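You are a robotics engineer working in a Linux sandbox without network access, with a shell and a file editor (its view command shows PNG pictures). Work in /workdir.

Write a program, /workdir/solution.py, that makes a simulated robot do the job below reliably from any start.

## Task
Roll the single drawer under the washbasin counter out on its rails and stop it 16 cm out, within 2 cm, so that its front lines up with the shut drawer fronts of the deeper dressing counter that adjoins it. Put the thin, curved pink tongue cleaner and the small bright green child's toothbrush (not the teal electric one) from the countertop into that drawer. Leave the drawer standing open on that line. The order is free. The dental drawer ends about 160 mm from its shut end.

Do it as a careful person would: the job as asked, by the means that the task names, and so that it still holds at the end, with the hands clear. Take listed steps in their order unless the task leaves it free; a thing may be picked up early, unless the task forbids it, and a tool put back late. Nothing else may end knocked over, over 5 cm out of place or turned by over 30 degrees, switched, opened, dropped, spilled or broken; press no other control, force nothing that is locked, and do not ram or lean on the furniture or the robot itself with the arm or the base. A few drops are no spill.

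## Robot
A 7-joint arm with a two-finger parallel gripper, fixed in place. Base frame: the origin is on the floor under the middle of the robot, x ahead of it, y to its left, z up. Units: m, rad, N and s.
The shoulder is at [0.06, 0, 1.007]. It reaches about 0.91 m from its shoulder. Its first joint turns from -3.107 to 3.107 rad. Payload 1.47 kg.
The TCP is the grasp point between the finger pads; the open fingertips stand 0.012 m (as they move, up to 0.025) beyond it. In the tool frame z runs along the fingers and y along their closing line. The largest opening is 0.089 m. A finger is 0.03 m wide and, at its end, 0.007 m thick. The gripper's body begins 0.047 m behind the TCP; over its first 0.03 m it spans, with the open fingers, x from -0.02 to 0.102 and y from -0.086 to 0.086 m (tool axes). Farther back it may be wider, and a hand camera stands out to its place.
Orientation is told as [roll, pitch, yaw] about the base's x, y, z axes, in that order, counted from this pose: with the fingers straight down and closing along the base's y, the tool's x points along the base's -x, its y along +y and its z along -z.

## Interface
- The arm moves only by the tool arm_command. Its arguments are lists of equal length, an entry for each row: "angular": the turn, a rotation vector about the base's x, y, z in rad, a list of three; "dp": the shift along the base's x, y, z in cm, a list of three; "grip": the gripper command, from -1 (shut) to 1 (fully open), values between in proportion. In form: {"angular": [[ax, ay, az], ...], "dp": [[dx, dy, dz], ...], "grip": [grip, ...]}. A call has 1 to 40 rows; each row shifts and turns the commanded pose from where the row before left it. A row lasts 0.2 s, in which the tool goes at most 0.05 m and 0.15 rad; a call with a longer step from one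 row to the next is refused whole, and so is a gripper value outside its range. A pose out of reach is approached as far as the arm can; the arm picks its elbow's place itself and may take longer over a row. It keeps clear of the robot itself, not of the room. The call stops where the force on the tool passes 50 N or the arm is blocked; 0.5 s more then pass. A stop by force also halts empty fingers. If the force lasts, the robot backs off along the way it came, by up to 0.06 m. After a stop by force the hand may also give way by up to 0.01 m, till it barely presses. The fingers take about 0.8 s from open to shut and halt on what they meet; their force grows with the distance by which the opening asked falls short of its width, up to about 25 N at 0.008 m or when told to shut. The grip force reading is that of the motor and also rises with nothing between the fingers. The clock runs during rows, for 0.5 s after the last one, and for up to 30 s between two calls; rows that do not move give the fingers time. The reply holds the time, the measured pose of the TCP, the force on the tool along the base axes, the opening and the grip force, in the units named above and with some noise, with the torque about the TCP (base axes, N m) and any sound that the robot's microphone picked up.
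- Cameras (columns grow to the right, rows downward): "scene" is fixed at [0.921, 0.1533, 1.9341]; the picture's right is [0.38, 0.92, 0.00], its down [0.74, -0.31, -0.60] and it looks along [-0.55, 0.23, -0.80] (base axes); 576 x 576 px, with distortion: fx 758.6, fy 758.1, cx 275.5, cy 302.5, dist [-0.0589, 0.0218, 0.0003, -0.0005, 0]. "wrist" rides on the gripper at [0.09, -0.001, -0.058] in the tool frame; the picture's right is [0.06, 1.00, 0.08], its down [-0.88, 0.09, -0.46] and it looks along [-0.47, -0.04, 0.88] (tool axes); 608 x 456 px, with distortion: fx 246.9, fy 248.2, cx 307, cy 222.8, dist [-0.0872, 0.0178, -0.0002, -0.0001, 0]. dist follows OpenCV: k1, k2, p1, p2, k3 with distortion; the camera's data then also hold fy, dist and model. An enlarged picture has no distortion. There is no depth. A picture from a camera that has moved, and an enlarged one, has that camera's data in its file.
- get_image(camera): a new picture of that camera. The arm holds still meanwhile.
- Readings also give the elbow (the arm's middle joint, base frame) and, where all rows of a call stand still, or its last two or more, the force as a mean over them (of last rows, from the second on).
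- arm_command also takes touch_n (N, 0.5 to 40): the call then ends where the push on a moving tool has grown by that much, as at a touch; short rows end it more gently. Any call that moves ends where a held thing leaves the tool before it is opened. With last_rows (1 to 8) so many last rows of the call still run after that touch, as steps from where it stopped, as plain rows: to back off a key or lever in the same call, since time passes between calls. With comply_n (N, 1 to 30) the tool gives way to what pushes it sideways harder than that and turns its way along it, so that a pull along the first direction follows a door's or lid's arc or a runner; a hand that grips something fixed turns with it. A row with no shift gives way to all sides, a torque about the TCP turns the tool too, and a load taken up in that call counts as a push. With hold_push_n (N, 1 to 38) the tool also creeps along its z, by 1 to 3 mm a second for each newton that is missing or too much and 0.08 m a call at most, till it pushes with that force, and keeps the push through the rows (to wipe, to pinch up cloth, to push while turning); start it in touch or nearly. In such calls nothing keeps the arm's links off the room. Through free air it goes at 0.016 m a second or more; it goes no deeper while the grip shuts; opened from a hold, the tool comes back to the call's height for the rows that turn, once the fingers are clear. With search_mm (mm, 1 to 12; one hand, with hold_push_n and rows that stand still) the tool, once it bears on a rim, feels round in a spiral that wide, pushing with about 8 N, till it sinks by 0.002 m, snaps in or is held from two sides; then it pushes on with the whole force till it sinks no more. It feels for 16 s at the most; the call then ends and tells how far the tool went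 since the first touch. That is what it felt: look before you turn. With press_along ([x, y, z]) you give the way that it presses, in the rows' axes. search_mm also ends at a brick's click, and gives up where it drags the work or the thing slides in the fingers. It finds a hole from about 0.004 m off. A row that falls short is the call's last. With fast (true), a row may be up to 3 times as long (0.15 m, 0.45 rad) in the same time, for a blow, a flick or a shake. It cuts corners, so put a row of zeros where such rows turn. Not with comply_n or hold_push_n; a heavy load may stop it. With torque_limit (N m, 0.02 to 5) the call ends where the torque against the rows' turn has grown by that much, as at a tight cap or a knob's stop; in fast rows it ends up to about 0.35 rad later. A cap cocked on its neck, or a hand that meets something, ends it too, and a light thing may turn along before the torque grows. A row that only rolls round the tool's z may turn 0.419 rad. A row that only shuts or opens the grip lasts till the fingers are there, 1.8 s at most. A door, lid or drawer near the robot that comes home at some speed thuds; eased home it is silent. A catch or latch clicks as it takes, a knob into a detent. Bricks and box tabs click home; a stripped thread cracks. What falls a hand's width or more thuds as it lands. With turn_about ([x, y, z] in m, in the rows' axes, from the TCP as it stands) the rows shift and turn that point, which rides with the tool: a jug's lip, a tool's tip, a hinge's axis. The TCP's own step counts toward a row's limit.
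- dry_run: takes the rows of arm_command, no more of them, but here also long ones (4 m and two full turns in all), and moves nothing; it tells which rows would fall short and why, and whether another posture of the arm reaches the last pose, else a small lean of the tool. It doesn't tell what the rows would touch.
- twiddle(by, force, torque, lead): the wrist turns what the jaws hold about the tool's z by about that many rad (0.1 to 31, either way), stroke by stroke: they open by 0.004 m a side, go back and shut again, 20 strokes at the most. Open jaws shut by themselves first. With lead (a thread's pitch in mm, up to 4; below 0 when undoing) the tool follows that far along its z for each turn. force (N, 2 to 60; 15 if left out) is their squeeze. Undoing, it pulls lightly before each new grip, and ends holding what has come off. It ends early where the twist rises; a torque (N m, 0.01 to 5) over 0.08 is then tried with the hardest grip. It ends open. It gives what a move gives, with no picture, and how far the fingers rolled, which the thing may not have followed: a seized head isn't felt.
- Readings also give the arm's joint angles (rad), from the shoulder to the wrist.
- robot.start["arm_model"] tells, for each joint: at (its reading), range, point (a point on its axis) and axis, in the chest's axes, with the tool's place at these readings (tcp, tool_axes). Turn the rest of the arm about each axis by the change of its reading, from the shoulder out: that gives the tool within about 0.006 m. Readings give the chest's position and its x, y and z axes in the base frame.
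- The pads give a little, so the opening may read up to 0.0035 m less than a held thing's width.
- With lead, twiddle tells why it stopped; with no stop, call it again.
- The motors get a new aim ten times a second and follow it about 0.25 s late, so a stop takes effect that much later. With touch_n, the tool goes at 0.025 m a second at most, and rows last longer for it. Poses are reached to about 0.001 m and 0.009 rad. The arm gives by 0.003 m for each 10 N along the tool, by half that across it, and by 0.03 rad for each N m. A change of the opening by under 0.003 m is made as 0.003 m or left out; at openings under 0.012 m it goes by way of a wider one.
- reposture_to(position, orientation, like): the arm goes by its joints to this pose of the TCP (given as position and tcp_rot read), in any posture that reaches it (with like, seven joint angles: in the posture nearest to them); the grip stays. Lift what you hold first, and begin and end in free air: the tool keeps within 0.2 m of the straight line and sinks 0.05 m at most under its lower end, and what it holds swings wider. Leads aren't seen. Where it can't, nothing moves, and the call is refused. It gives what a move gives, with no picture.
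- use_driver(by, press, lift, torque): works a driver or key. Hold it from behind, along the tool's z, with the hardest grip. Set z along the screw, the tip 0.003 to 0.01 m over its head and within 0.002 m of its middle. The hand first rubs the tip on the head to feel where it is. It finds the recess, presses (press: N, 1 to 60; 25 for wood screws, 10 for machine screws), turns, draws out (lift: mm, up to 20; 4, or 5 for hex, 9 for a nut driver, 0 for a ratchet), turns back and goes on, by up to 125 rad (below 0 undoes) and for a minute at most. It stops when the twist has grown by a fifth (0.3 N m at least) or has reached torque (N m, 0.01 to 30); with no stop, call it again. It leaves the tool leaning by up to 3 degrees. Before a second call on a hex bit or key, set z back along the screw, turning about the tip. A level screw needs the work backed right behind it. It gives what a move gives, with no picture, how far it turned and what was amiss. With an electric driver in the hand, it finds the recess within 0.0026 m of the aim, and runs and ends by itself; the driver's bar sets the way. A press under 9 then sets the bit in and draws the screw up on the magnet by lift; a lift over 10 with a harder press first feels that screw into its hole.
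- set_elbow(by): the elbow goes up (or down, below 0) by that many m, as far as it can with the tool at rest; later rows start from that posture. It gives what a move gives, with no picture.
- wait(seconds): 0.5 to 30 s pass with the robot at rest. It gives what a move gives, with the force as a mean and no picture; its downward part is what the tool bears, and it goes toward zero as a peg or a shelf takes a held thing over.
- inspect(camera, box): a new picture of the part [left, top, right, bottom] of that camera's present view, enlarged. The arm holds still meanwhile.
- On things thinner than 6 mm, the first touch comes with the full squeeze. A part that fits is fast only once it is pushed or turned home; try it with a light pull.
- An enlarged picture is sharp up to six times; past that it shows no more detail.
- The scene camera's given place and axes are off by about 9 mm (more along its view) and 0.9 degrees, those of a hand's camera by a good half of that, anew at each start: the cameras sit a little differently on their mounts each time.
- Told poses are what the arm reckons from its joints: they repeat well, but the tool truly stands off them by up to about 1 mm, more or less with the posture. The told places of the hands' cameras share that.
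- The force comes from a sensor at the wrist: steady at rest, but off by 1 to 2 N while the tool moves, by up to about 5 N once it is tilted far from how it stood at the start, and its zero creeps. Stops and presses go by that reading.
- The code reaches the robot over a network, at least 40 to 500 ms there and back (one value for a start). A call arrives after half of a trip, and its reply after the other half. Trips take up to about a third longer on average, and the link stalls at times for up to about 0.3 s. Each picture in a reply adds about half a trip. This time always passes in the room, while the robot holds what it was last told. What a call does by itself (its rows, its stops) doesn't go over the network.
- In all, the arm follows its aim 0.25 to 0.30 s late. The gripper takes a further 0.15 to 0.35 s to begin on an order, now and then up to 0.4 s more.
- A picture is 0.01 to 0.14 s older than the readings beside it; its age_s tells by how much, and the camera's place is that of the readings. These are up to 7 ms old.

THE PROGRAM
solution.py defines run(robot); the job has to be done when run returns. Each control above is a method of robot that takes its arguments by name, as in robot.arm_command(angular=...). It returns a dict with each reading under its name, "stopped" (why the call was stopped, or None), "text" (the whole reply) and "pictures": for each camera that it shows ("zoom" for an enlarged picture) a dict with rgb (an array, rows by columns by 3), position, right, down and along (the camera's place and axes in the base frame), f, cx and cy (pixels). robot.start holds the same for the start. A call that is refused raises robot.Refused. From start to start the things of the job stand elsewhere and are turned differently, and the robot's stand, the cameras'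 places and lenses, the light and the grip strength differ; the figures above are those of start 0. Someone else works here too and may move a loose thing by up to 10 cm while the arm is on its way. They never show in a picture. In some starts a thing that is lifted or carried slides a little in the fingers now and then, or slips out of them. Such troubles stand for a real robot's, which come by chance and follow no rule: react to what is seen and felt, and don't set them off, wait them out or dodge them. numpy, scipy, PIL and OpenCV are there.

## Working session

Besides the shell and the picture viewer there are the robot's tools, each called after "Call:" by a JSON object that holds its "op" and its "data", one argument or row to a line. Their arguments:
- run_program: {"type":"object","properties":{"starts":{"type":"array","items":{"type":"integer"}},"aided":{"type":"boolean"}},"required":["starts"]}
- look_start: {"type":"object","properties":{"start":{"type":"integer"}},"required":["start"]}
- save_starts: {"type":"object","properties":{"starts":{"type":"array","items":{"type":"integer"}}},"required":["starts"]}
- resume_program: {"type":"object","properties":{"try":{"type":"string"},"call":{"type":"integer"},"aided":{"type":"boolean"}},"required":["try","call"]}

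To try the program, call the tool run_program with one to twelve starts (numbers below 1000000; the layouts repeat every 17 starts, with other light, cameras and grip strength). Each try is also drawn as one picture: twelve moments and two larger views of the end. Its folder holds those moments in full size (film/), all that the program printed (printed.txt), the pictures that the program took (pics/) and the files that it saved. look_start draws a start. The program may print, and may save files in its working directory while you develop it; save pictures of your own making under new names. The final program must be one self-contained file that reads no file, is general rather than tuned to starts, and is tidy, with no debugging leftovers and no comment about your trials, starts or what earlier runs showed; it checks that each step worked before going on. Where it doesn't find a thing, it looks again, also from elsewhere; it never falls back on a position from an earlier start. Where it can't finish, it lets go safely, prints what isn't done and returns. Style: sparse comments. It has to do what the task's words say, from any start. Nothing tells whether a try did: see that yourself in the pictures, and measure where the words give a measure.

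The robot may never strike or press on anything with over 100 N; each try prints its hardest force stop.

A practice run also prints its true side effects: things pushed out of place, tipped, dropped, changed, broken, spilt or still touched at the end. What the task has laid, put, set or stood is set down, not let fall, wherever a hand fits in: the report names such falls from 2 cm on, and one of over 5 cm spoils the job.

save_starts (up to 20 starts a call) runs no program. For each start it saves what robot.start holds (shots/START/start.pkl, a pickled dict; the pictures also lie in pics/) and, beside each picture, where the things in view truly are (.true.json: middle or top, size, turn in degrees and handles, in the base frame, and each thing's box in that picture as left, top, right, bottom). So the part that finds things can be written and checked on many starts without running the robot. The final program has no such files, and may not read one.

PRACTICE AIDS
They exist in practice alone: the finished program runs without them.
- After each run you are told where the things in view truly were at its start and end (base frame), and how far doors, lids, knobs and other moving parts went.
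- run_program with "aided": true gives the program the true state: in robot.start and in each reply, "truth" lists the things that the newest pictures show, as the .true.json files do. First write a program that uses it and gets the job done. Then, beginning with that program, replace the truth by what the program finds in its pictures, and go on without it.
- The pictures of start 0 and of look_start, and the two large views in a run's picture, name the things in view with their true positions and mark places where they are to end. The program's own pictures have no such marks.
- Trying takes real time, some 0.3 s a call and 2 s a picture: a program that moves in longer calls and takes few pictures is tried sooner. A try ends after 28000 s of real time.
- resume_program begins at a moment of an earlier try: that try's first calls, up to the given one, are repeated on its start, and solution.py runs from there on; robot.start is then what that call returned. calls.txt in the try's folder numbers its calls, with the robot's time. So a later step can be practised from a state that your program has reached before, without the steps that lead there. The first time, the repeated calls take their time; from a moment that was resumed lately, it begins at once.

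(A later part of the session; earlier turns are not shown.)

View /workdir/my/scene0.png

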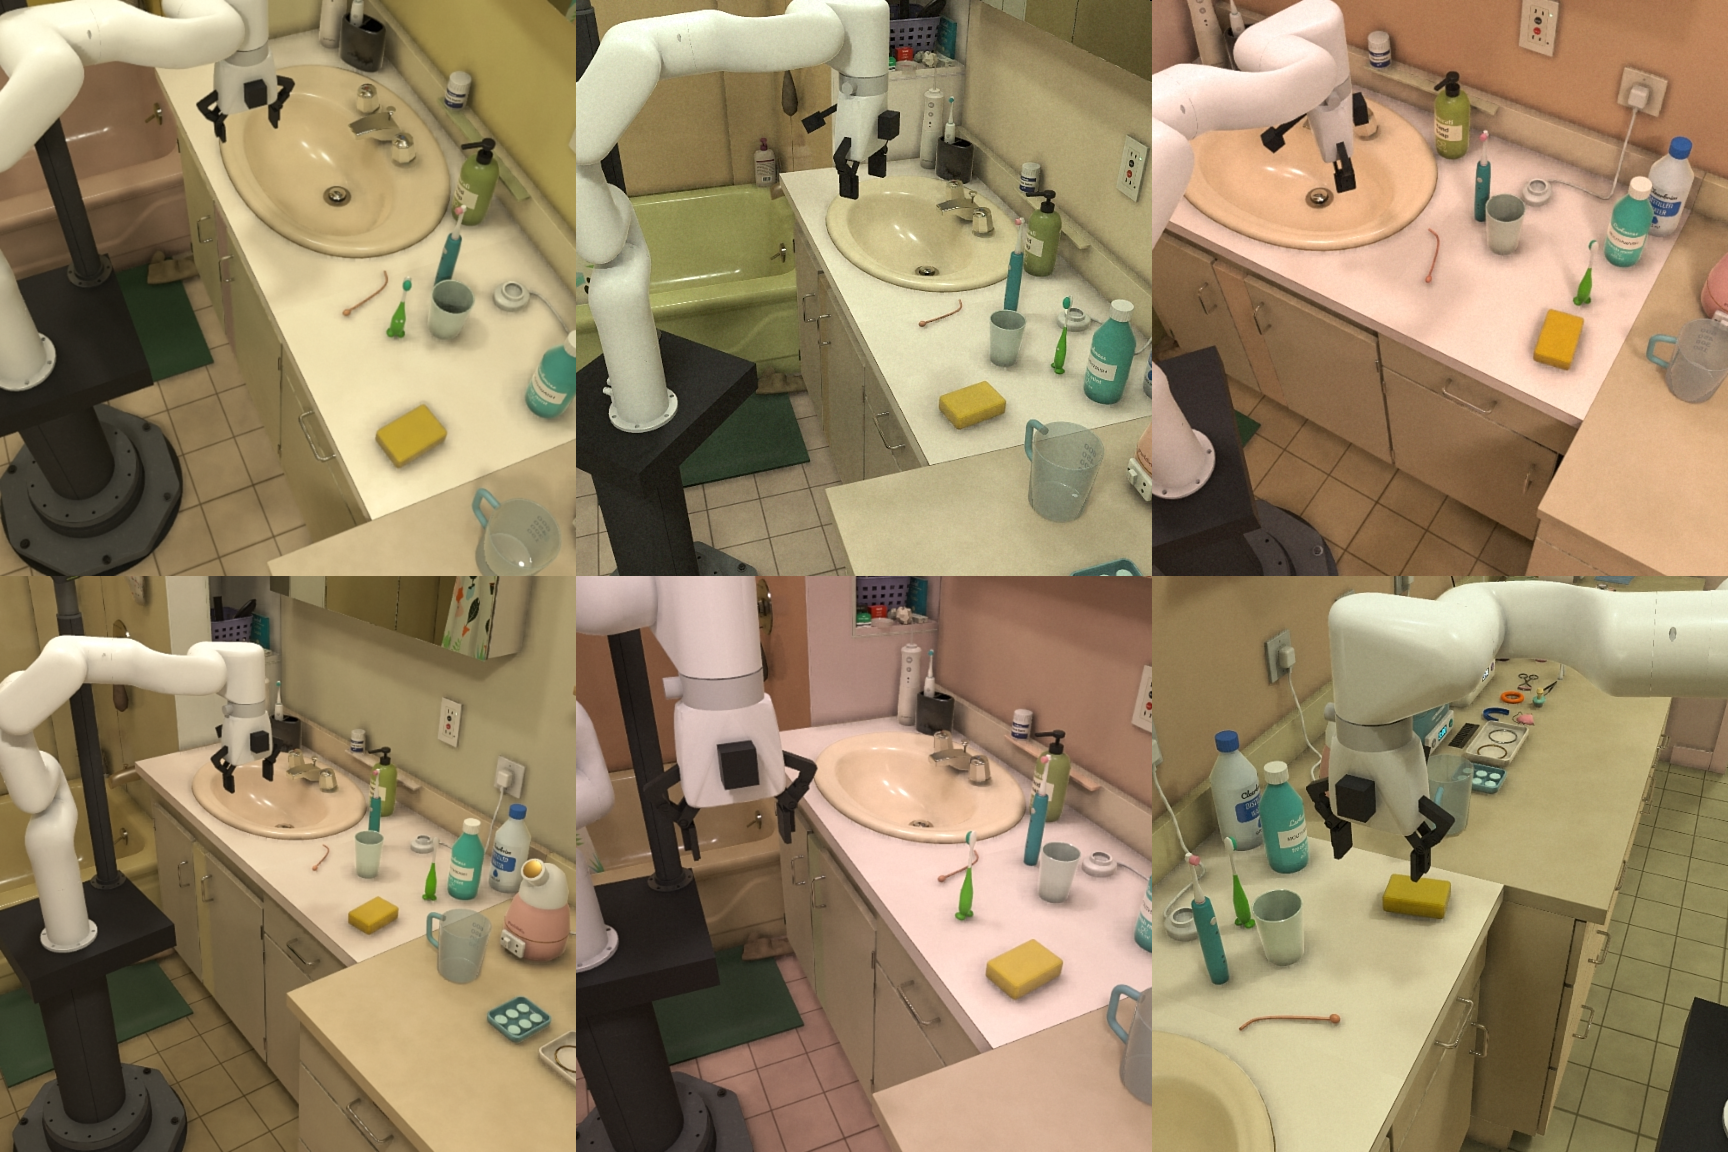

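View /workdir/my/scene6.png

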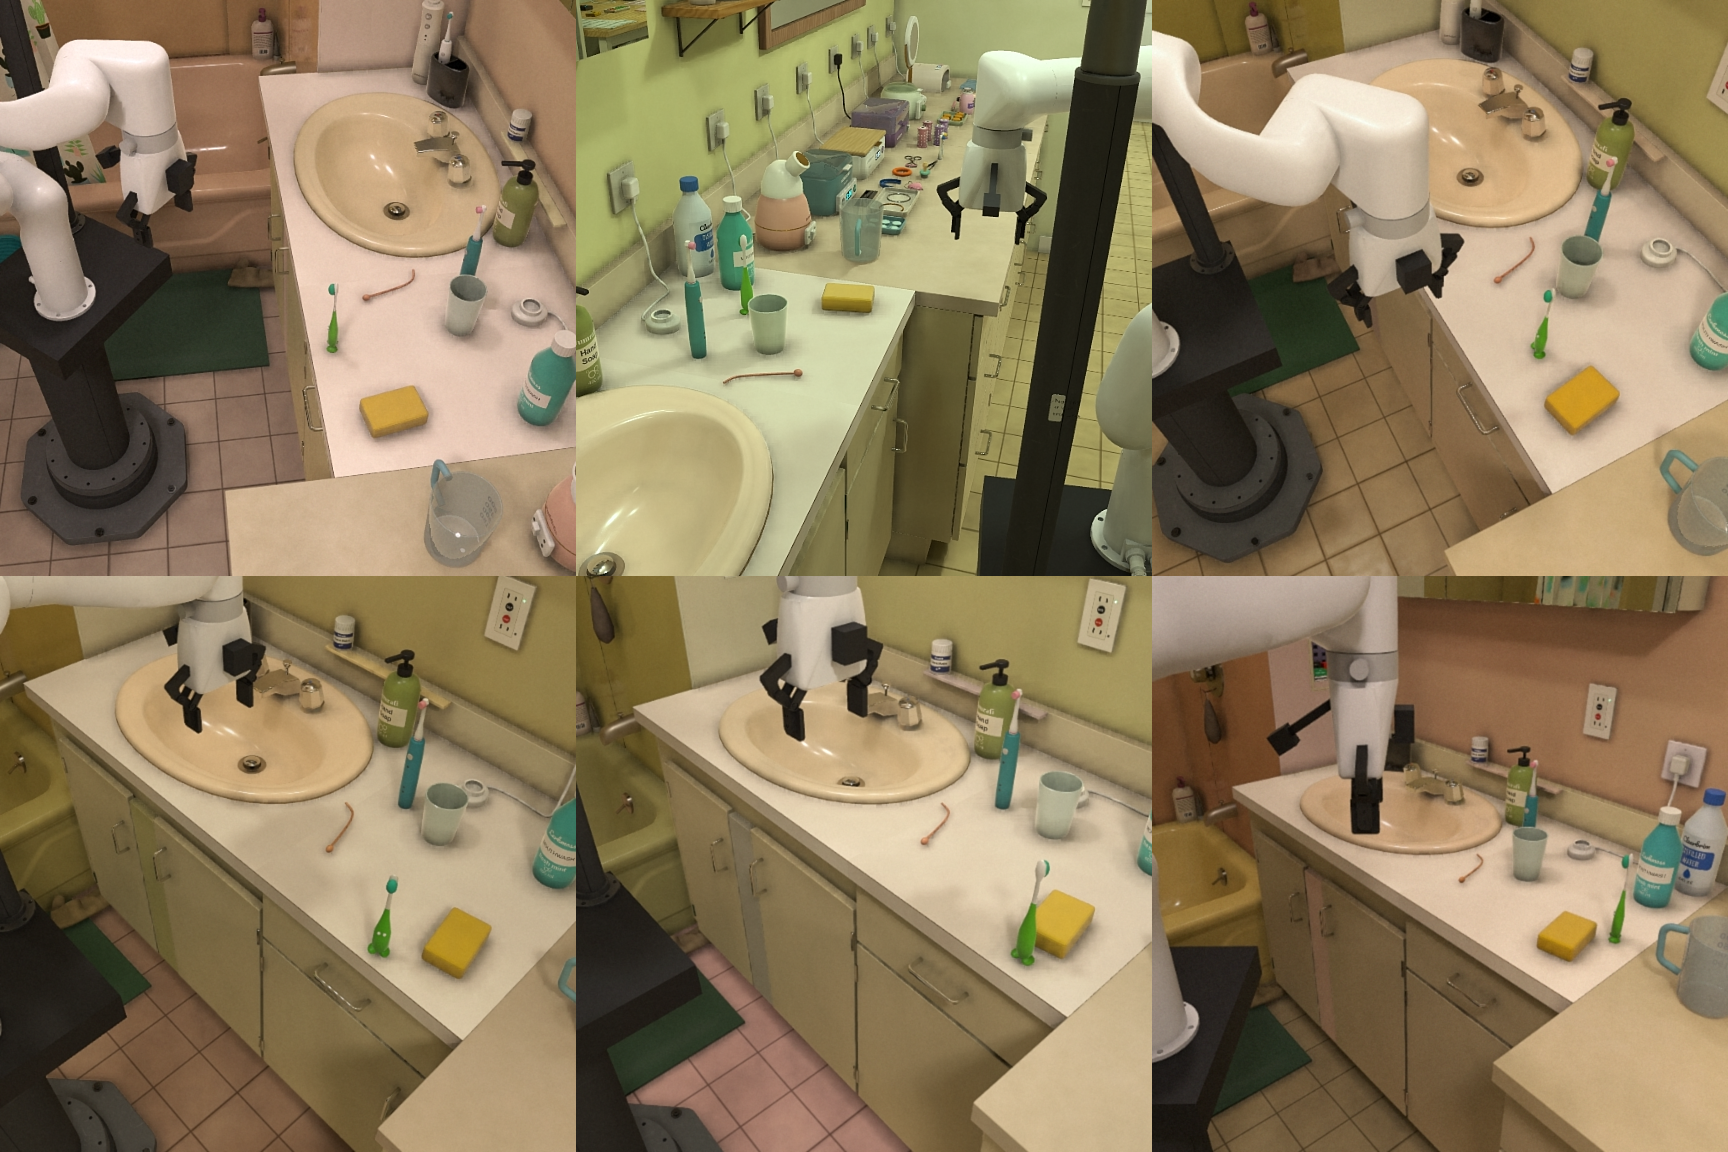

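View /workdir/my/scene12.png

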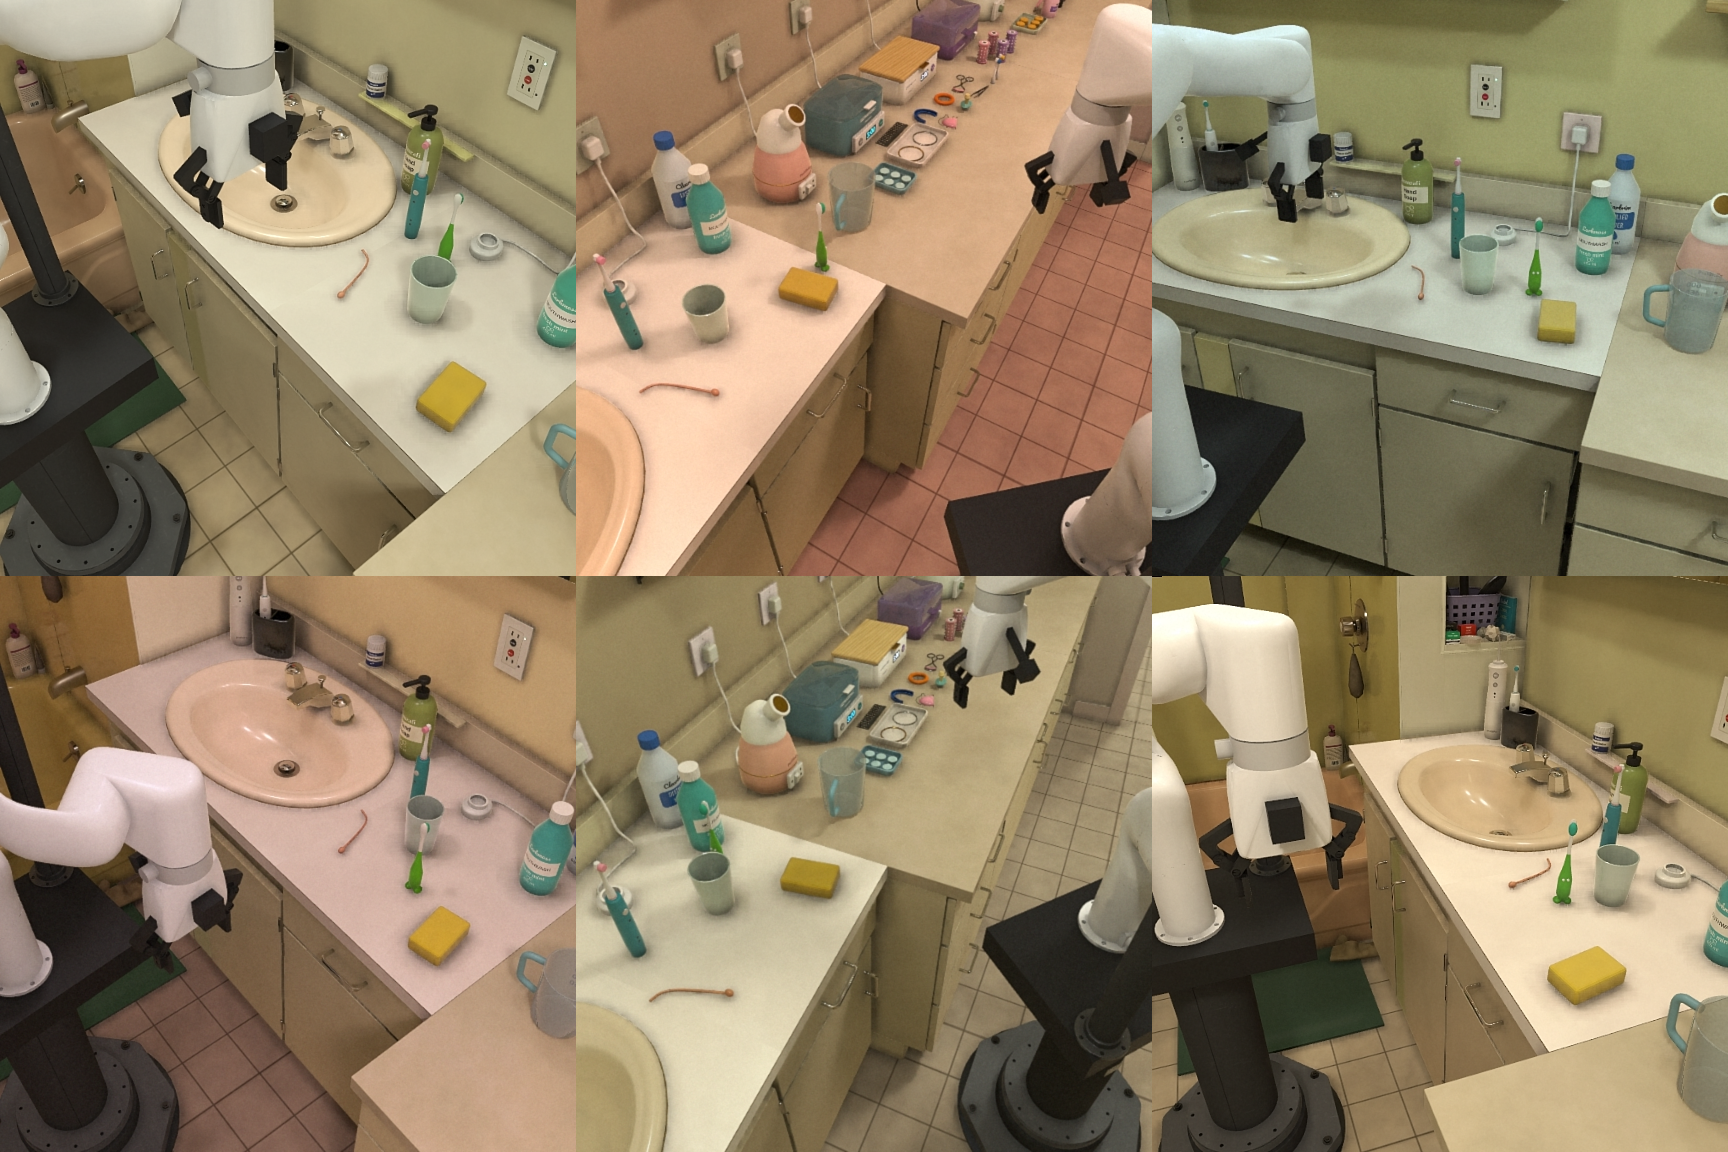

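View /workdir/my/wrist0.png

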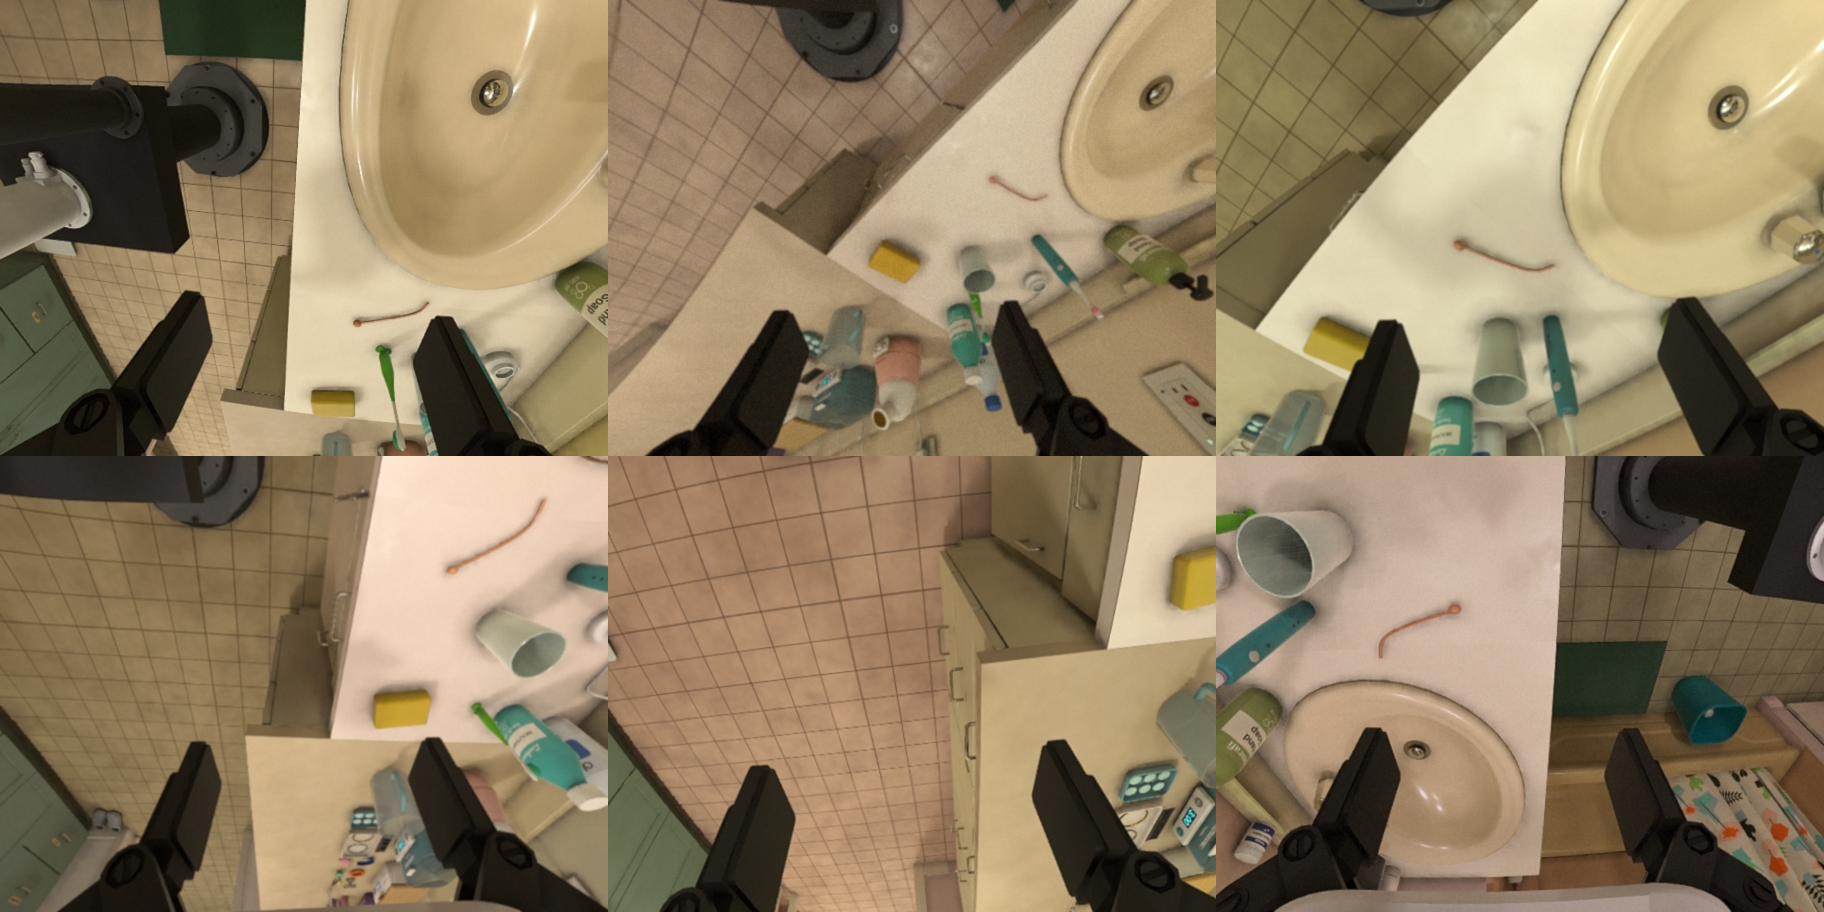

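```bash
cd /workdir && cat > dev/base.py <<'E'
import pickle, numpy as np
from scipy.spatial.transform import Rotation as Rot
R0=np.diag([-1.,1,-1])
UP=np.array([0,0,1.])
def unit(v): return np.asarray(v,float)/np.linalg.norm(v)
def frame(z,x):
    z=unit(z); x=unit(np.asarray(x,float)-z*(z@x)); return np.column_stack([x,np.cross(z,x),z])
class A:
    def __init__(s,robot):
        s.r=robot; s.last=robot.start; s.grip=1.; s.n=0
        tr=robot.start['truth']
        tr=tr['things'] if isinstance(tr,dict) else tr
        s.T={t['name']:t for t in tr}
        d=s.T['dental drawer']; s.N=-unit(d['axis']); s.U=np.cross(s.N,UP); s.H=np.array(d['handles'][0])+s.N*d['now']
        s.M=np.column_stack([s.U,s.N,UP])
    def W(s,u,n,z): return s.H+s.M@np.array([u,n,z])
    @property
    def p(s): return np.array(s.last['position'])
    @property
    def R(s): return Rot.from_euler('xyz',s.last['tcp_rot']).as_matrix()@R0
    def go(s,p=None,R=None,grip=None,step=.04,**kw):
        p=s.p if p is None else p; R=s.R if R is None else R
        if grip is not None: s.grip=grip
        d=p-s.p; w=Rot.from_matrix(R@s.R.T).as_rotvec()
        n=int(max(1,np.ceil(np.linalg.norm(d)/step),np.ceil(np.linalg.norm(w)/.13)))
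        left=n
        while left:
            k=min(40,left); left-=k
            s.last=s.r.arm_command(angular=[list(w/n)]*k,dp=[list(d/n*100)]*k,grip=[s.grip]*k,**kw)
            if s.last['stopped']: break
        print('go t=%.1f'%s.last['time'],np.round(s.M.T@(s.p-s.H),4),'err',np.round(s.p-p,4),round(Rot.from_matrix(R@s.R.T).magnitude(),3),s.last['stopped'],s.last['joint angles'],'F',np.round(s.M.T@s.last['ft_force'],1),s.last['grip_width'],s.last['gripper_force'],list(s.last['pictures']))
        return s.last
    def pic(s,cam,box=None,name=None):
        r=s.r.get_image(camera=cam) if box is None else s.r.inspect(camera=cam,box=[int(b) for b in box])
        P=dict(r['pictures'][cam if box is None else 'zoom']); P['tcp']=r.get('position',s.last['position']);P['rot']=r.get('tcp_rot',s.last['tcp_rot']);P['H']=s.H;P['M']=s.M;P['w']=s.last['grip_width'];P['q']=s.last['joint angles'];P['truth']=r.get('truth')
        s.n+=1
        pickle.dump(P,open(f'{name or s.n}.pkl','wb'))
        return P
    def zoom(s,cam,P,X,half,name=None):
        c=proj(P,X); h,w=P['rgb'].shape[:2]
        c=np.clip(c,half,[w-half,h-half])
        return s.pic(cam,[c[0]-half,c[1]-half,c[0]+half,c[1]+half],name)
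def proj(P,X):
    d=np.asarray(X)-P['position']; x=(d@P['right'])/(d@P['along']); y=(d@P['down'])/(d@P['along'])
    k=P.get('dist'); 
    if k is not None:
        r=x*x+y*y; g=1+k[0]*r+k[1]*r*r
        x,y=x*g+2*k[2]*x*y+k[3]*(r+2*x*x),y*g+k[2]*(r+2*y*y)+2*k[3]*x*y
    return np.stack([P['f']*x+P['cx'],P.get('fy',P['f'])*y+P['cy']],-1)
E
cat dev/base.py > solution.py; cat >> solution.py <<'E'
def run(robot):
    a=A(robot); S=robot.start['pictures']['scene']
    p=a.W(-0.05,0.0,0.40)
    a.go(p)
    v=unit(p+0.1*UP-S['position'])
    z=unit(-UP+v*(v@UP))
    side=np.cross(v,z)
    if side@a.N<0: side=-side
    x0=a.R[:,0]
    if side@x0<0: side=-side
    a.go(p,frame(z,side)); print(a.last['text'])
    Z=a.zoom('scene',S,p-z*.1,100,'side_open'); print({k:(v.shape if k=='rgb' else v) for k,v in Z.items() if k!='truth'})
    a.go(p,frame(z,v))
    a.zoom('scene',S,p-z*.1,100,'front_open')
    a.go(grip=-.2); a.zoom('scene',S,p-z*.1,100,'front_half')
    a.go(grip=-1); a.zoom('scene',S,p-z*.1,100,'front_shut')
    a.go(a.W(0,0.10,0.42),frame(-UP,a.N),grip=1); P=a.pic('wrist',name='top')
    t=np.radians(40); z=-UP*np.cos(t)+a.N*np.sin(t)
    a.go(a.W(0,0.0,0.30),frame(z,a.N)); P=a.pic('wrist',name='obl')
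    a.zoom('wrist',P,a.T['child toothbrush']['centre'],80,'brush')
    a.zoom('wrist',P,a.T['tongue cleaner']['centre'],60,'tongue')
    t=np.radians(55); z=-UP*np.cos(t)+a.N*np.sin(t)
    a.go(a.W(0,-0.1,0.20),frame(z,a.N)); P=a.pic('wrist',name='h0')
    a.go(a.W(0,-0.1,0.04),frame(z,a.N)); P=a.pic('wrist',name='h1')
    a.zoom('wrist',P,a.H,110,'h1z')
    a.zoom('scene',S,a.T['child toothbrush']['centre'],48,'brush_s')
    t=np.radians(45); z=-UP*np.cos(t)+a.N*np.sin(t)
    a.go(a.H-z*.06,frame(z,a.N),grip=-.3); a.pic('wrist',name='h2')
    a.go(a.H,touch_n=5); a.pic('wrist',name='h3')
    a.go(grip=-1)
    a.zoom('scene',S,a.H,100,'grasp')
    a.go(a.p-a.N*.16,step=.01,comply_n=8); print(a.last['text'])
    a.go(grip=-.3)
    a.go(a.p-z*.05)
    a.go(a.W(0,-0.12,0.22),frame(-UP+.3*a.N,a.N),grip=1); a.pic('wrist',name='in')
    a.go(a.W(-0.2,-0.05,0.3)); a.zoom('scene',S,a.H-.08*a.N,150,'open')
E
```

```text
(no output)
```

Call:
{"op": "run_program", "data": {
  "starts": [14],
  "aided": true
}}

```text
start 14: the program ran to its end; ended at 33 s after 34 calls; force stops 0; side effects: none; picture: runs/003_start14/film.png
truly, at the start (base frame, m): dental drawer middle [0.42, 0.597, 0.66], slid to 0.0 (shut 0.0, open 0.374); tongue cleaner middle [0.237, 0.582, 0.805], turned -149.0 degrees; child toothbrush middle [0.468, 0.617, 0.882], turned 16.0 degrees; toothbrush head middle [0.279, 0.72, 0.983], turned -2.0 degrees; teal toothbrush button middle [0.279, 0.707, 0.915], slid to -0.0 (shut 0.0, open 0.002); rinsing cup middle [0.356, 0.608, 0.848], turned 40.0 degrees; electric toothbrush middle [0.279, 0.72, 0.872], turned -2.0 degrees
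truly, at the end (base frame, m): dental drawer middle [0.42, 0.597, 0.66], slid to -0.0 (shut 0.0, open 0.374); tongue cleaner middle [0.237, 0.582, 0.805], turned -149.0 degrees; child toothbrush middle [0.468, 0.617, 0.882], turned 16.0 degrees; rinsing cup middle [0.356, 0.608, 0.848], turned 40.0 degrees; toothbrush head middle [0.279, 0.72, 0.983], turned -2.0 degrees; electric toothbrush middle [0.279, 0.72, 0.872], turned -2.0 degrees; sponge middle [0.533, 0.512, 0.815]
truly, parts that move: dental drawer slides from 0 (shut) to 374 (open) mm: 0 at the start, 0 to 0 on the way, -0 at the end; teal toothbrush button slides from 0 (shut) to 2 (open) mm: -0 at the start, -0 to -0 on the way, -0 at the end; narrow cupboard door turns from 0 (shut) to 105 (open) degrees: 0 at the start, 0 to 0 on the way, 0 at the end
 -0.4] 0.0 21.1 []
go t=11.6 [3.000e-04 1.001e-01 4.206e-01] err [0.0003 0.     0.0006] 0.006 None [1.159, 0.6, -0.428, 0.853, 0.241, 1.73, -0.709] F [ 0.2 -0.2  0.1] 0.0889 0.0 []
go t=13.5 [-4.000e-04 -1.000e-04  3.001e-01] err [-0.0004 -0.0001  0.0001] 0.007 None [1.183, -0.08, -0.471, 2.265, 0.869, 0.621, -1.478] F [ 0.7 -0.4  0.1] 0.0889 0.1 []
go t=15.3 [ 0.0002 -0.1001  0.1998] err [ 0.0002 -0.0001 -0.0002] 0.004 None [1.052, 0.003, -0.665, 2.517, 1.489, 0.855, -2.353] F [0.9 0.2 0.4] 0.0889 0.0 []
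go t=16.9 [ 0.0008 -0.0997  0.0399] err [ 0.0008  0.0003 -0.0001] 0.009 None [0.99, 0.62, -0.611, 2.393, 1.915, 1.183, -2.754] F [ 0.6 -0.1  0.5] 0.0889 0.0 []
go t=19.0 [-0.0007 -0.0421  0.0435] err [-0.0007  0.0003  0.0011] 0.007 None [1.166, 0.576, -0.565, 2.297, 1.918, 0.866, -2.543] F [ 0.6 -0.2  0.3] 0.0308 0.1 []
go t=21.5 [ 0.0001 -0.0205  0.0197] err [-0.0005 -0.0205  0.0197] 0.002 stopped in row 2: the force on the tool changed by as much as was asked; the commanded pose now lies on the row's line, as far along as the tool got [1.159, 0.67, -0.517, 2.222, 1.986, 0.866, -2.553] F [ 0.7 -0.6  0.7] 0.0308 0.1 []
go t=22.8 [ 0.0001 -0.0202  0.0198] err [0.     0.0003 0.0001] 0.0 None [1.159, 0.67, -0.517, 2.222, 1.986, 0.864, -2.553] F [0.6 0.1 0.2] 0.0 20.9 []
go t=26.8 [-0.0004 -0.1802  0.0198] err [-0.0005  0.      0.    ] 0.002 None [0.934, 0.586, -0.661, 2.457, 1.777, 1.058, -2.782] F [0.4 0.1 0.4] 0.0 20.9 []
time: 26.8
position: [0.4082, 0.2099, 0.7018]
tcp_rot: [0.007, 0.782, -1.599]
ft_force: [0.4, 0.1, 0.4]
ft_torque: [-0.04, 0.05, 0.0]
grip_width: 0.0
gripper_force: 20.9
joint angles: [0.934, 0.586, -0.661, 2.457, 1.777, 1.058, -2.782]
elbow: [0.203, 0.1391, 1.2281]
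joints allow a turn about the tool's z of: [5.76, -0.349]
chest position: [-0.0, -0.0002, 1.007]
chest axes: [[1.0, 0.0, 0.0], [0.0, 1.0, 0.0], [0.0, 0.0, 1.0]]
go t=28.2 [-0.0004 -0.1802  0.0198] err [0. 0. 0.] 0.0 None [0.934, 0.586, -0.661, 2.457, 1.775, 1.058, -2.78] F [0.3 0.1 0.3] 0.0308 0.0 []
go t=29.2 [-2.000e-04 -2.151e-01  5.520e-02] err [0.0002 0.0004 0.    ] 0.0 None [0.918, 0.449, -0.759, 2.522, 1.609, 1.044, -2.742] F [0.6 0.  0.1] 0.0308 0.2 []
go t=30.9 [ 0.0007 -0.1206  0.2214] err [ 0.0007 -0.0007  0.0014] 0.004 None [1.206, -0.131, -0.628, 2.414, 0.255, 0.682, -1.148] F [ 0.4 -0.1  0.2] 0.0889 0.0 []
go t=32.9 [-0.201  -0.0498  0.2991] err [-0.001   0.0002 -0.0009] 0.003 None [1.264, -0.524, -0.15, 2.567, 0.054, 0.829, -0.443] F [0.3 0.  0.2] 0.0889 0.1 []
```

```bash
cd /workdir && ls runs/003_start14 runs/003_start14/pics; grep -n "'f'" runs/003_start14/printed.txt | cut -c1-700; cat > dev/mont.py <<'E'
import sys,pickle,cv2,numpy as np
# mont.py out cols height files...
out,cols,H=sys.argv[1],int(sys.argv[2]),int(sys.argv[3])
ims=[]
for f in sys.argv[4:]:
    im=pickle.load(open(f,'rb'))['rgb'][...,::-1] if f.endswith('pkl') else cv2.imread(f)
    ims.append(cv2.resize(im,(round(im.shape[1]*H/im.shape[0]),H),interpolation=cv2.INTER_AREA if H<im.shape[0] else cv2.INTER_CUBIC))
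rows=[np.hstack(ims[i:i+cols]) for i in range(0,len(ims),cols)]
W=max(r.shape[1] for r in rows)
cv2.imwrite(out,np.vstack([np.pad(r,((0,0),(0,W-r.shape[1]),(0,0))) for r in rows]))
E
cd runs/003_start14; python3 ../../dev/mont.py ../../my/a.png 3 456 side_open.pkl front_open.pkl front_shut.pkl brush.pkl tongue.pkl brush_s.pkl;  python3 ../../dev/mont.py ../../my/b.png 3 400 top.pkl obl.pkl h0.pkl h1.pkl h3.pkl grasp.pkl
```

```text
runs/003_start14:
brush.pkl
brush_s.pkl
calls.txt
film
film.png
front_half.pkl
front_open.pkl
front_shut.pkl
grasp.pkl
h0.pkl
h1.pkl
h1z.pkl
h2.pkl
h3.pkl
in.pkl
obl.pkl
open.pkl
pics
printed.txt
side_open.pkl
solution.py
tongue.pkl
top.pkl

runs/003_start14/pics:
000_scene.json
000_scene.png
000_wrist.json
000_wrist.png
003_zoom.json
003_zoom.png
006_zoom.json
006_zoom.png
008_zoom.json
008_zoom.png
010_zoom.json
010_zoom.png
012_wrist.json
012_wrist.png
015_wrist.json
015_wrist.png
016_zoom.json
016_zoom.png
017_zoom.json
017_zoom.png
019_wrist.json
019_wrist.png
021_wrist.json
021_wrist.png
022_zoom.json
022_zoom.png
023_zoom.json
023_zoom.png
026_wrist.json
026_wrist.png
028_wrist.json
028_wrist.png
030_zoom.json
030_zoom.png
036_wrist.json
036_wrist.png
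039_zoom.json
039_zoom.png
15:{'position': array([ 0.6689, -0.6175,  1.5432]), 'right': array([0.9437, 0.3307, 0.    ]), 'down': array([ 0.1703, -0.486 , -0.8572]), 'along': array([-0.2835,  0.809 , -0.515 ]), 'f': 2093.3, 'cx': 200.2, 'cy': 750.6, 'age_s': 0.052, 'rgb': (576, 576, 3), 'tcp': [0.3643, 0.391, 1.0828], 'rot': [-0.33, -0.002, 0.29], 'H': array([0.414, 0.39 , 0.682]), 'M': array([[ 0.9995503 ,  0.02998651,  0.        ],
```

View /workdir/my/a.png

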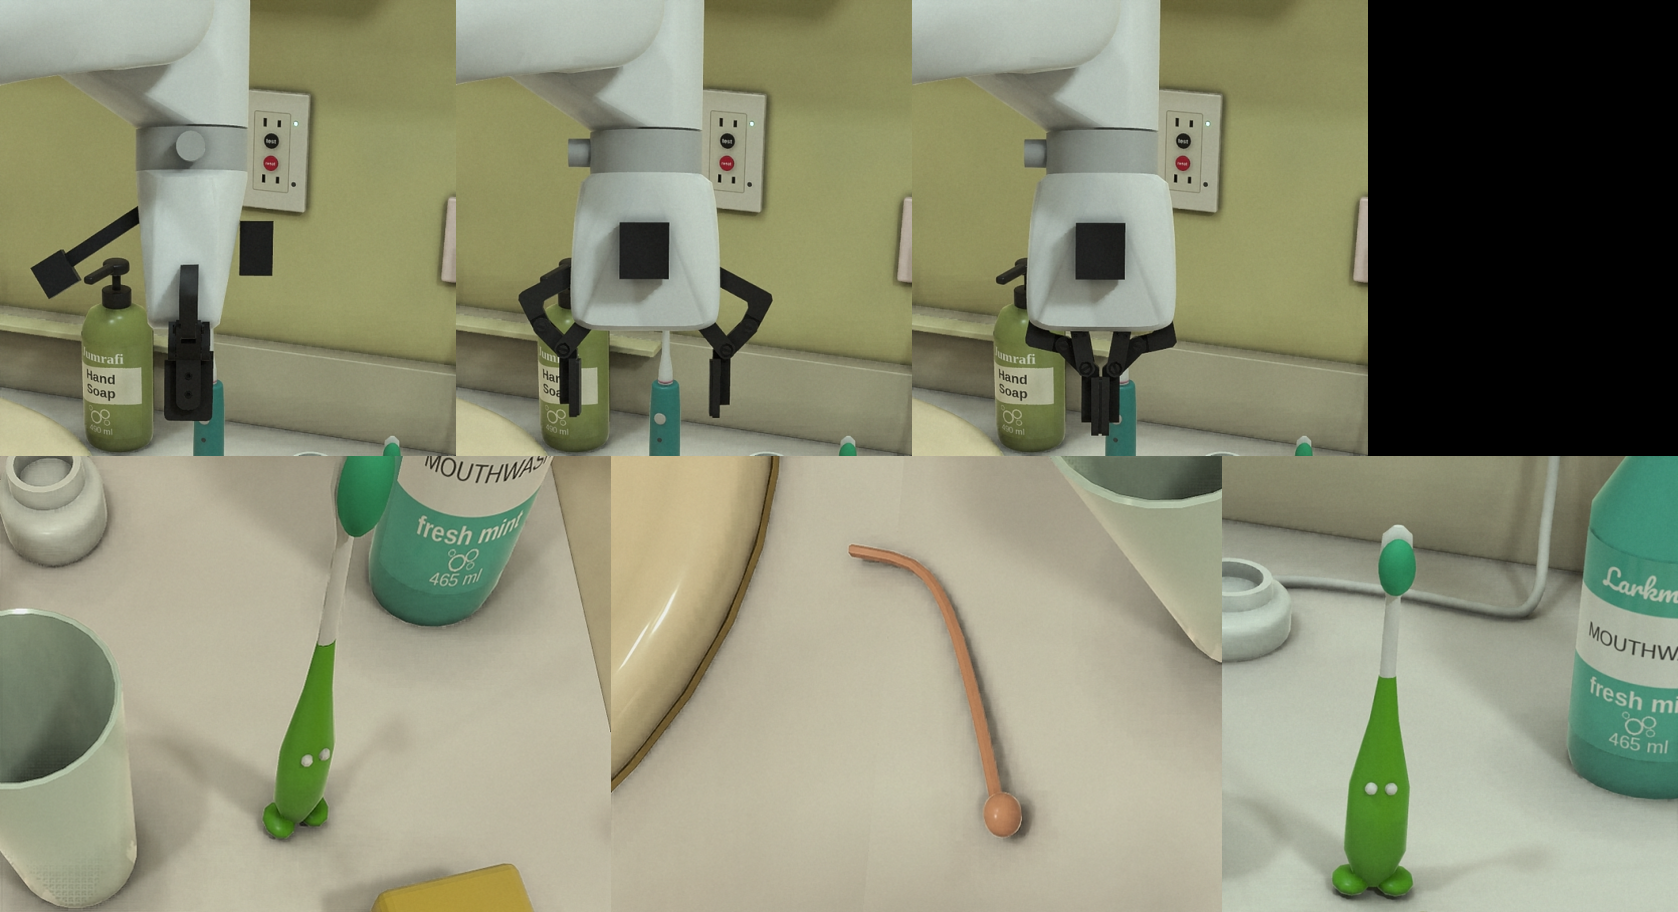

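View /workdir/my/b.png

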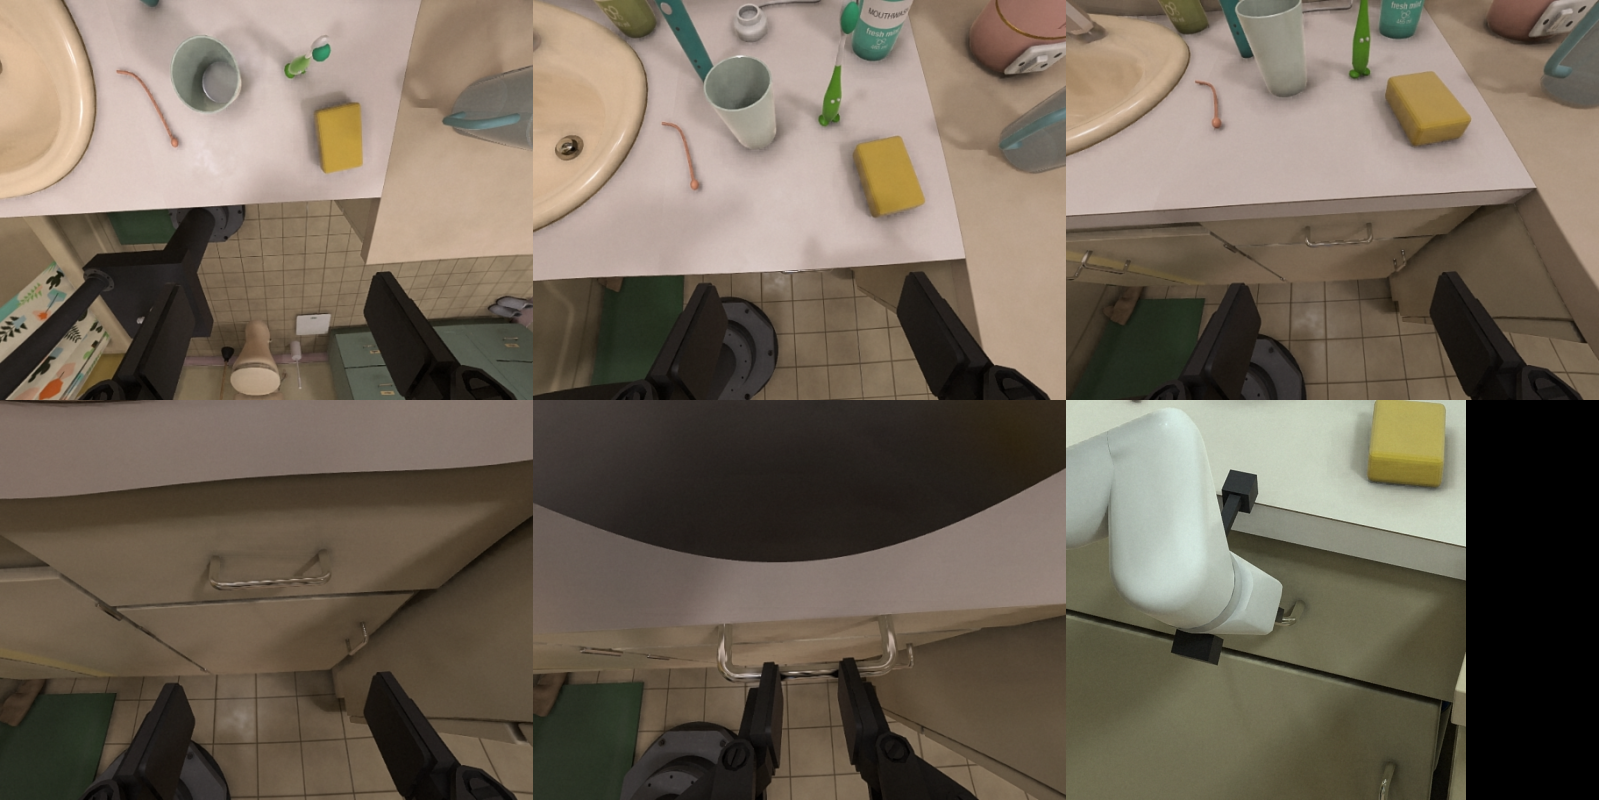

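```bash
cd /workdir && sed -i "s/,list(s.last\['pictures'\]))/)/; s/s.last\['stopped'\],s.last\['joint/(s.last['stopped'] or '')[:60],s.last['joint/" dev/base.py && cat dev/base.py > solution.py; cat >> solution.py <<'E'
def tilt(a,t,az=0):
    t=np.radians(t); az=np.radians(az); h=a.N*np.cos(az)+a.U*np.sin(az)
    return -UP*np.cos(t)+h*np.sin(t), h*np.cos(t)+UP*np.sin(t)
def run(robot):
    a=A(robot); S=robot.start['pictures']['scene']
    a.go(a.W(-0.05,0.0,0.42))
    print(robot.dry_run(angular=[[0,0,1.0],[0,0,-2.5]],dp=[[0,0,0],[0,0,0]],grip=[1,1]))
    print(robot.dry_run(angular=[[0,0,0]],dp=[[0,0,1]],grip=[1]))
    for i,(u,n,z,t,az) in enumerate([(0,.1,.42,15,0),(-.3,.12,.45,20,0),(-.45,.1,.45,20,30),(-.1,.2,.45,20,70),(.1,.1,.42,20,-40),(0.05,-0.05,.3,50,0),(0,-.1,.15,55,20),(-.2,-.08,.15,55,50)]):
        a.go(a.W(u,n,z),frame(*tilt(a,t,az))); a.pic('wrist',name=f'v{i}')
    z,x=tilt(a,55)
    a.go(a.W(0,-.1,.1),frame(z,x))
    a.go(a.H-z*.06,frame(z,a.U),grip=-.3); a.pic('wrist',name='h2')
    a.go(a.H-z*.008,touch_n=5); a.pic('wrist',name='h3')
    a.go(grip=-1)
    a.zoom('scene',S,a.H,100,'grasp')
    for i in range(4): a.go(a.p-a.N*.04,step=.01)
    a.go(grip=-.3)
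    a.go(a.p-z*.04)
    a.go(a.p+UP*.1)
    a.go(a.W(0,-0.1,0.2),frame(-UP+.3*a.U,a.U),grip=1); a.pic('wrist',name='in0')
    a.go(a.W(0,-0.14,0.2),frame(*tilt(a,35,10)),grip=1); a.pic('wrist',name='in1')
    a.go(a.W(0.05,-0.05,0.25),frame(*tilt(a,0,30)),grip=1); a.pic('wrist',name='in2')
    a.go(a.W(-0.2,-0.05,0.25),frame(*tilt(a,45,80))); a.pic('wrist',name='in3'); a.zoom('scene',S,a.H-.08*a.N,150,'open')
E
```

```text
(no output)
```

Call:
{"op": "run_program", "data": {
  "starts": [14],
  "aided": true
}}

```text
start 14: the program ran to its end; ended at 55 s after 42 calls; force stops 0; side effects: none; picture: runs/004_start14/film.png
truly, at the start (base frame, m): dental drawer middle [0.42, 0.597, 0.66], slid to 0.0 (shut 0.0, open 0.374); tongue cleaner middle [0.237, 0.582, 0.805], turned -149.0 degrees; child toothbrush middle [0.468, 0.617, 0.882], turned 16.0 degrees; toothbrush head middle [0.279, 0.72, 0.983], turned -2.0 degrees; teal toothbrush button middle [0.279, 0.707, 0.915], slid to -0.0 (shut 0.0, open 0.002); rinsing cup middle [0.356, 0.608, 0.848], turned 40.0 degrees; electric toothbrush middle [0.279, 0.72, 0.872], turned -2.0 degrees
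truly, at the end (base frame, m): dental drawer middle [0.415, 0.438, 0.66], slid to 0.1599 (shut 0.0, open 0.374); tongue cleaner middle [0.237, 0.582, 0.805], turned -149.0 degrees; dental drawer inside top [0.417, 0.498, 0.63], turned -2.0 degrees; child toothbrush middle [0.468, 0.617, 0.882], turned 16.0 degrees; toothbrush middle [0.258, 0.394, 0.639], turned -3.0 degrees; toothbrush middle [0.292, 0.393, 0.639], turned -4.0 degrees; rinsing cup middle [0.356, 0.608, 0.848], turned 40.0 degrees; third floss lid middle [0.275, 0.512, 0.669], turned to -0.0 degrees (shut 0.0, open 120.0); toothbrush middle [0.325, 0.392, 0.639], turned -4.0 degrees; toothbrush middle [0.358, 0.391, 0.639], turned -4.0 degrees; dental floss box middle [0.275, 0.512, 0.647], turned -6.0 degrees; fourth floss lid middle [0.347, 0.509, 0.669], turned to -0.0 degrees (shut 0.0, open 120.0); toothbrush middle [0.392, 0.39, 0.639], turned 0.0 degrees; dental floss box middle [0.347, 0.509, 0.647], turned 1.0 degrees; toothpaste tube middle [0.437, 0.388, 0.645], turned 0.0 degrees; fifth floss lid middle [0.421, 0.507, 0.669], turned to -0.0 degrees (shut 0.0, open 120.0)
truly, parts that move: dental drawer slides from 0 (shut) to 374 (open) mm: 0 at the start, 0 to 159.9 on the way, 159.9 at the end; teal toothbrush button slides from 0 (shut) to 2 (open) mm: -0 at the start, -0 to -0 on the way, -0 at the end; green hand soap pump slides from 0 (shut) to 13 (open) mm: -0 at the start, -0 to -0 on the way, -0 at the end; basin cold tap turns from 0 (shut) to 120 (open) degrees: 0 at the start, 0 to 0 on the way, 0 at the end; drain lift rod slides from 0 (shut) to 22 (open) mm: -0 at the start, -0 to -0 on the way, -0 at the end; outlet test button slides from 0 (shut) to 2 (open) mm: -0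 at the start, -0 to -0 on the way, -0 at the end; outlet reset button slides from 0 (shut) to 2 (open) mm: -0 at the start, -0 to -0 on the way, -0 at the end; facial steamer switch turns from -11 (shut) to 11 (open) degrees: -11 at the start, -11 to -11 on the way, -11 at the end
, 2.121, 0.616, -2.646] F [ 0.6 -0.2  0.3] 0.0889 0.1
go t=23.5 [-0.131  -0.0873  0.1496] err [ 0.0687 -0.0093 -0.0004] 0.177  [-0.11, -0.55, 1.363, 2.855, 3.067, 0.461, -2.429] F [ 0.3 -0.5  0.1] 0.0889 0.1
go t=26.4 [-0.0014 -0.1009  0.1   ] err [-0.0014 -0.0008  0.    ] 0.005  [-1.662, -0.656, 2.018, 2.485, 1.915, 1.367, -2.569] F [0.7 0.2 0.4] 0.0889 0.1
go t=29.6 [ 0.0001 -0.0479  0.035 ] err [0.0002 0.0012 0.0006] 0.006  [-1.864, -0.756, 2.375, 2.335, 2.091, 1.25, -1.065] F [0.4 0.1 0.7] 0.0308 0.1
go t=32.4 [-0.0004 -0.0067  0.0043] err [-0.0004 -0.0001 -0.0003] 0.004  [-1.864, -0.864, 2.464, 2.218, 2.196, 1.211, -1.047] F [ 1.1 -0.1  0.4] 0.0308 0.0
go t=34.0 [-0.0003 -0.0065  0.0048] err [0.0001 0.0002 0.0005] 0.005  [-1.862, -0.862, 2.464, 2.218, 2.196, 1.211, -1.052] F [0.8 0.4 1.4] 0.0079 26.2
go t=35.7 [-0.0002 -0.0455  0.0049] err [0.0001 0.001  0.0001] 0.003  [-1.909, -0.846, 2.436, 2.29, 2.149, 1.279, -1.112] F [0.4 2.8 0.2] 0.0079 26.1
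go t=37.4 [-0.0001 -0.0853  0.005 ] err [0.0001 0.0002 0.0001] 0.0  [-1.948, -0.852, 2.388, 2.349, 2.096, 1.356, -1.161] F [0.  2.6 0.6] 0.0079 25.7
go t=39.0 [-0.0002 -0.1254  0.0049] err [-0.0001 -0.     -0.0001] 0.0  [-2.009, -0.857, 2.351, 2.391, 2.032, 1.422, -1.216] F [-0.6  3.1  0.9] 0.0079 25.5
go t=40.5 [-0.0003 -0.1663  0.0049] err [-0.0001 -0.0009  0.    ] 0.0  [-2.082, -0.874, 2.314, 2.419, 1.957, 1.489, -1.272] F [-1.3  3.   2.1] 0.0079 26.3
go t=41.7 [ 0.0004 -0.1666  0.0045] err [ 0.0007 -0.0003 -0.0004] 0.01  [-2.084, -0.876, 2.313, 2.414, 1.95, 1.489, -1.262] F [0.9 0.1 0.8] 0.0308 0.1
go t=42.5 [ 0.0007 -0.1998  0.0267] err [ 0.0003 -0.0004 -0.0007] 0.003  [-2.1, -0.834, 2.22, 2.457, 1.847, 1.529, -1.274] F [0.9 0.  0.3] 0.0308 0.0
go t=43.7 [-0.0005 -0.1992  0.1271] err [-0.0012  0.0006  0.0004] 0.001  [-1.822, -0.492, 1.88, 2.559, 1.599, 1.389, -1.086] F [ 0.7 -0.1  0.1] 0.0308 0.0
go t=46.3 [ 0.0007 -0.1002  0.2001] err [ 0.0007 -0.0002  0.0001] 0.011  [-2.014, 0.047, 2.763, 2.424, -0.415, 0.583, 1.11] F [-0.3 -0.2 -0.4] 0.0889 0.1
go t=49.3 [-0.0005 -0.14    0.1996] err [-0.0005  0.     -0.0004] 0.011  [-1.37, 0.644, 1.731, 2.672, -0.408, 0.281, -0.709] F [ 0.2 -0.2  0. ] 0.0889 0.0
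go t=51.2 [ 0.0509 -0.0509  0.2504] err [ 0.0009 -0.0009  0.0004] 0.01  [-0.236, 0.401, 1.059, 1.857, -0.384, 1.114, -0.045] F [-0.1 -0.  -0.3] 0.0889 0.0
go t=55.1 [-0.2012 -0.0502  0.2504] err [-0.0012 -0.0001  0.0004] 0.005  [0.489, -0.66, 0.993, 2.712, -0.372, 0.618, 1.574] F [ 0.  -1.1 -0.2] 0.0889 0.1
```

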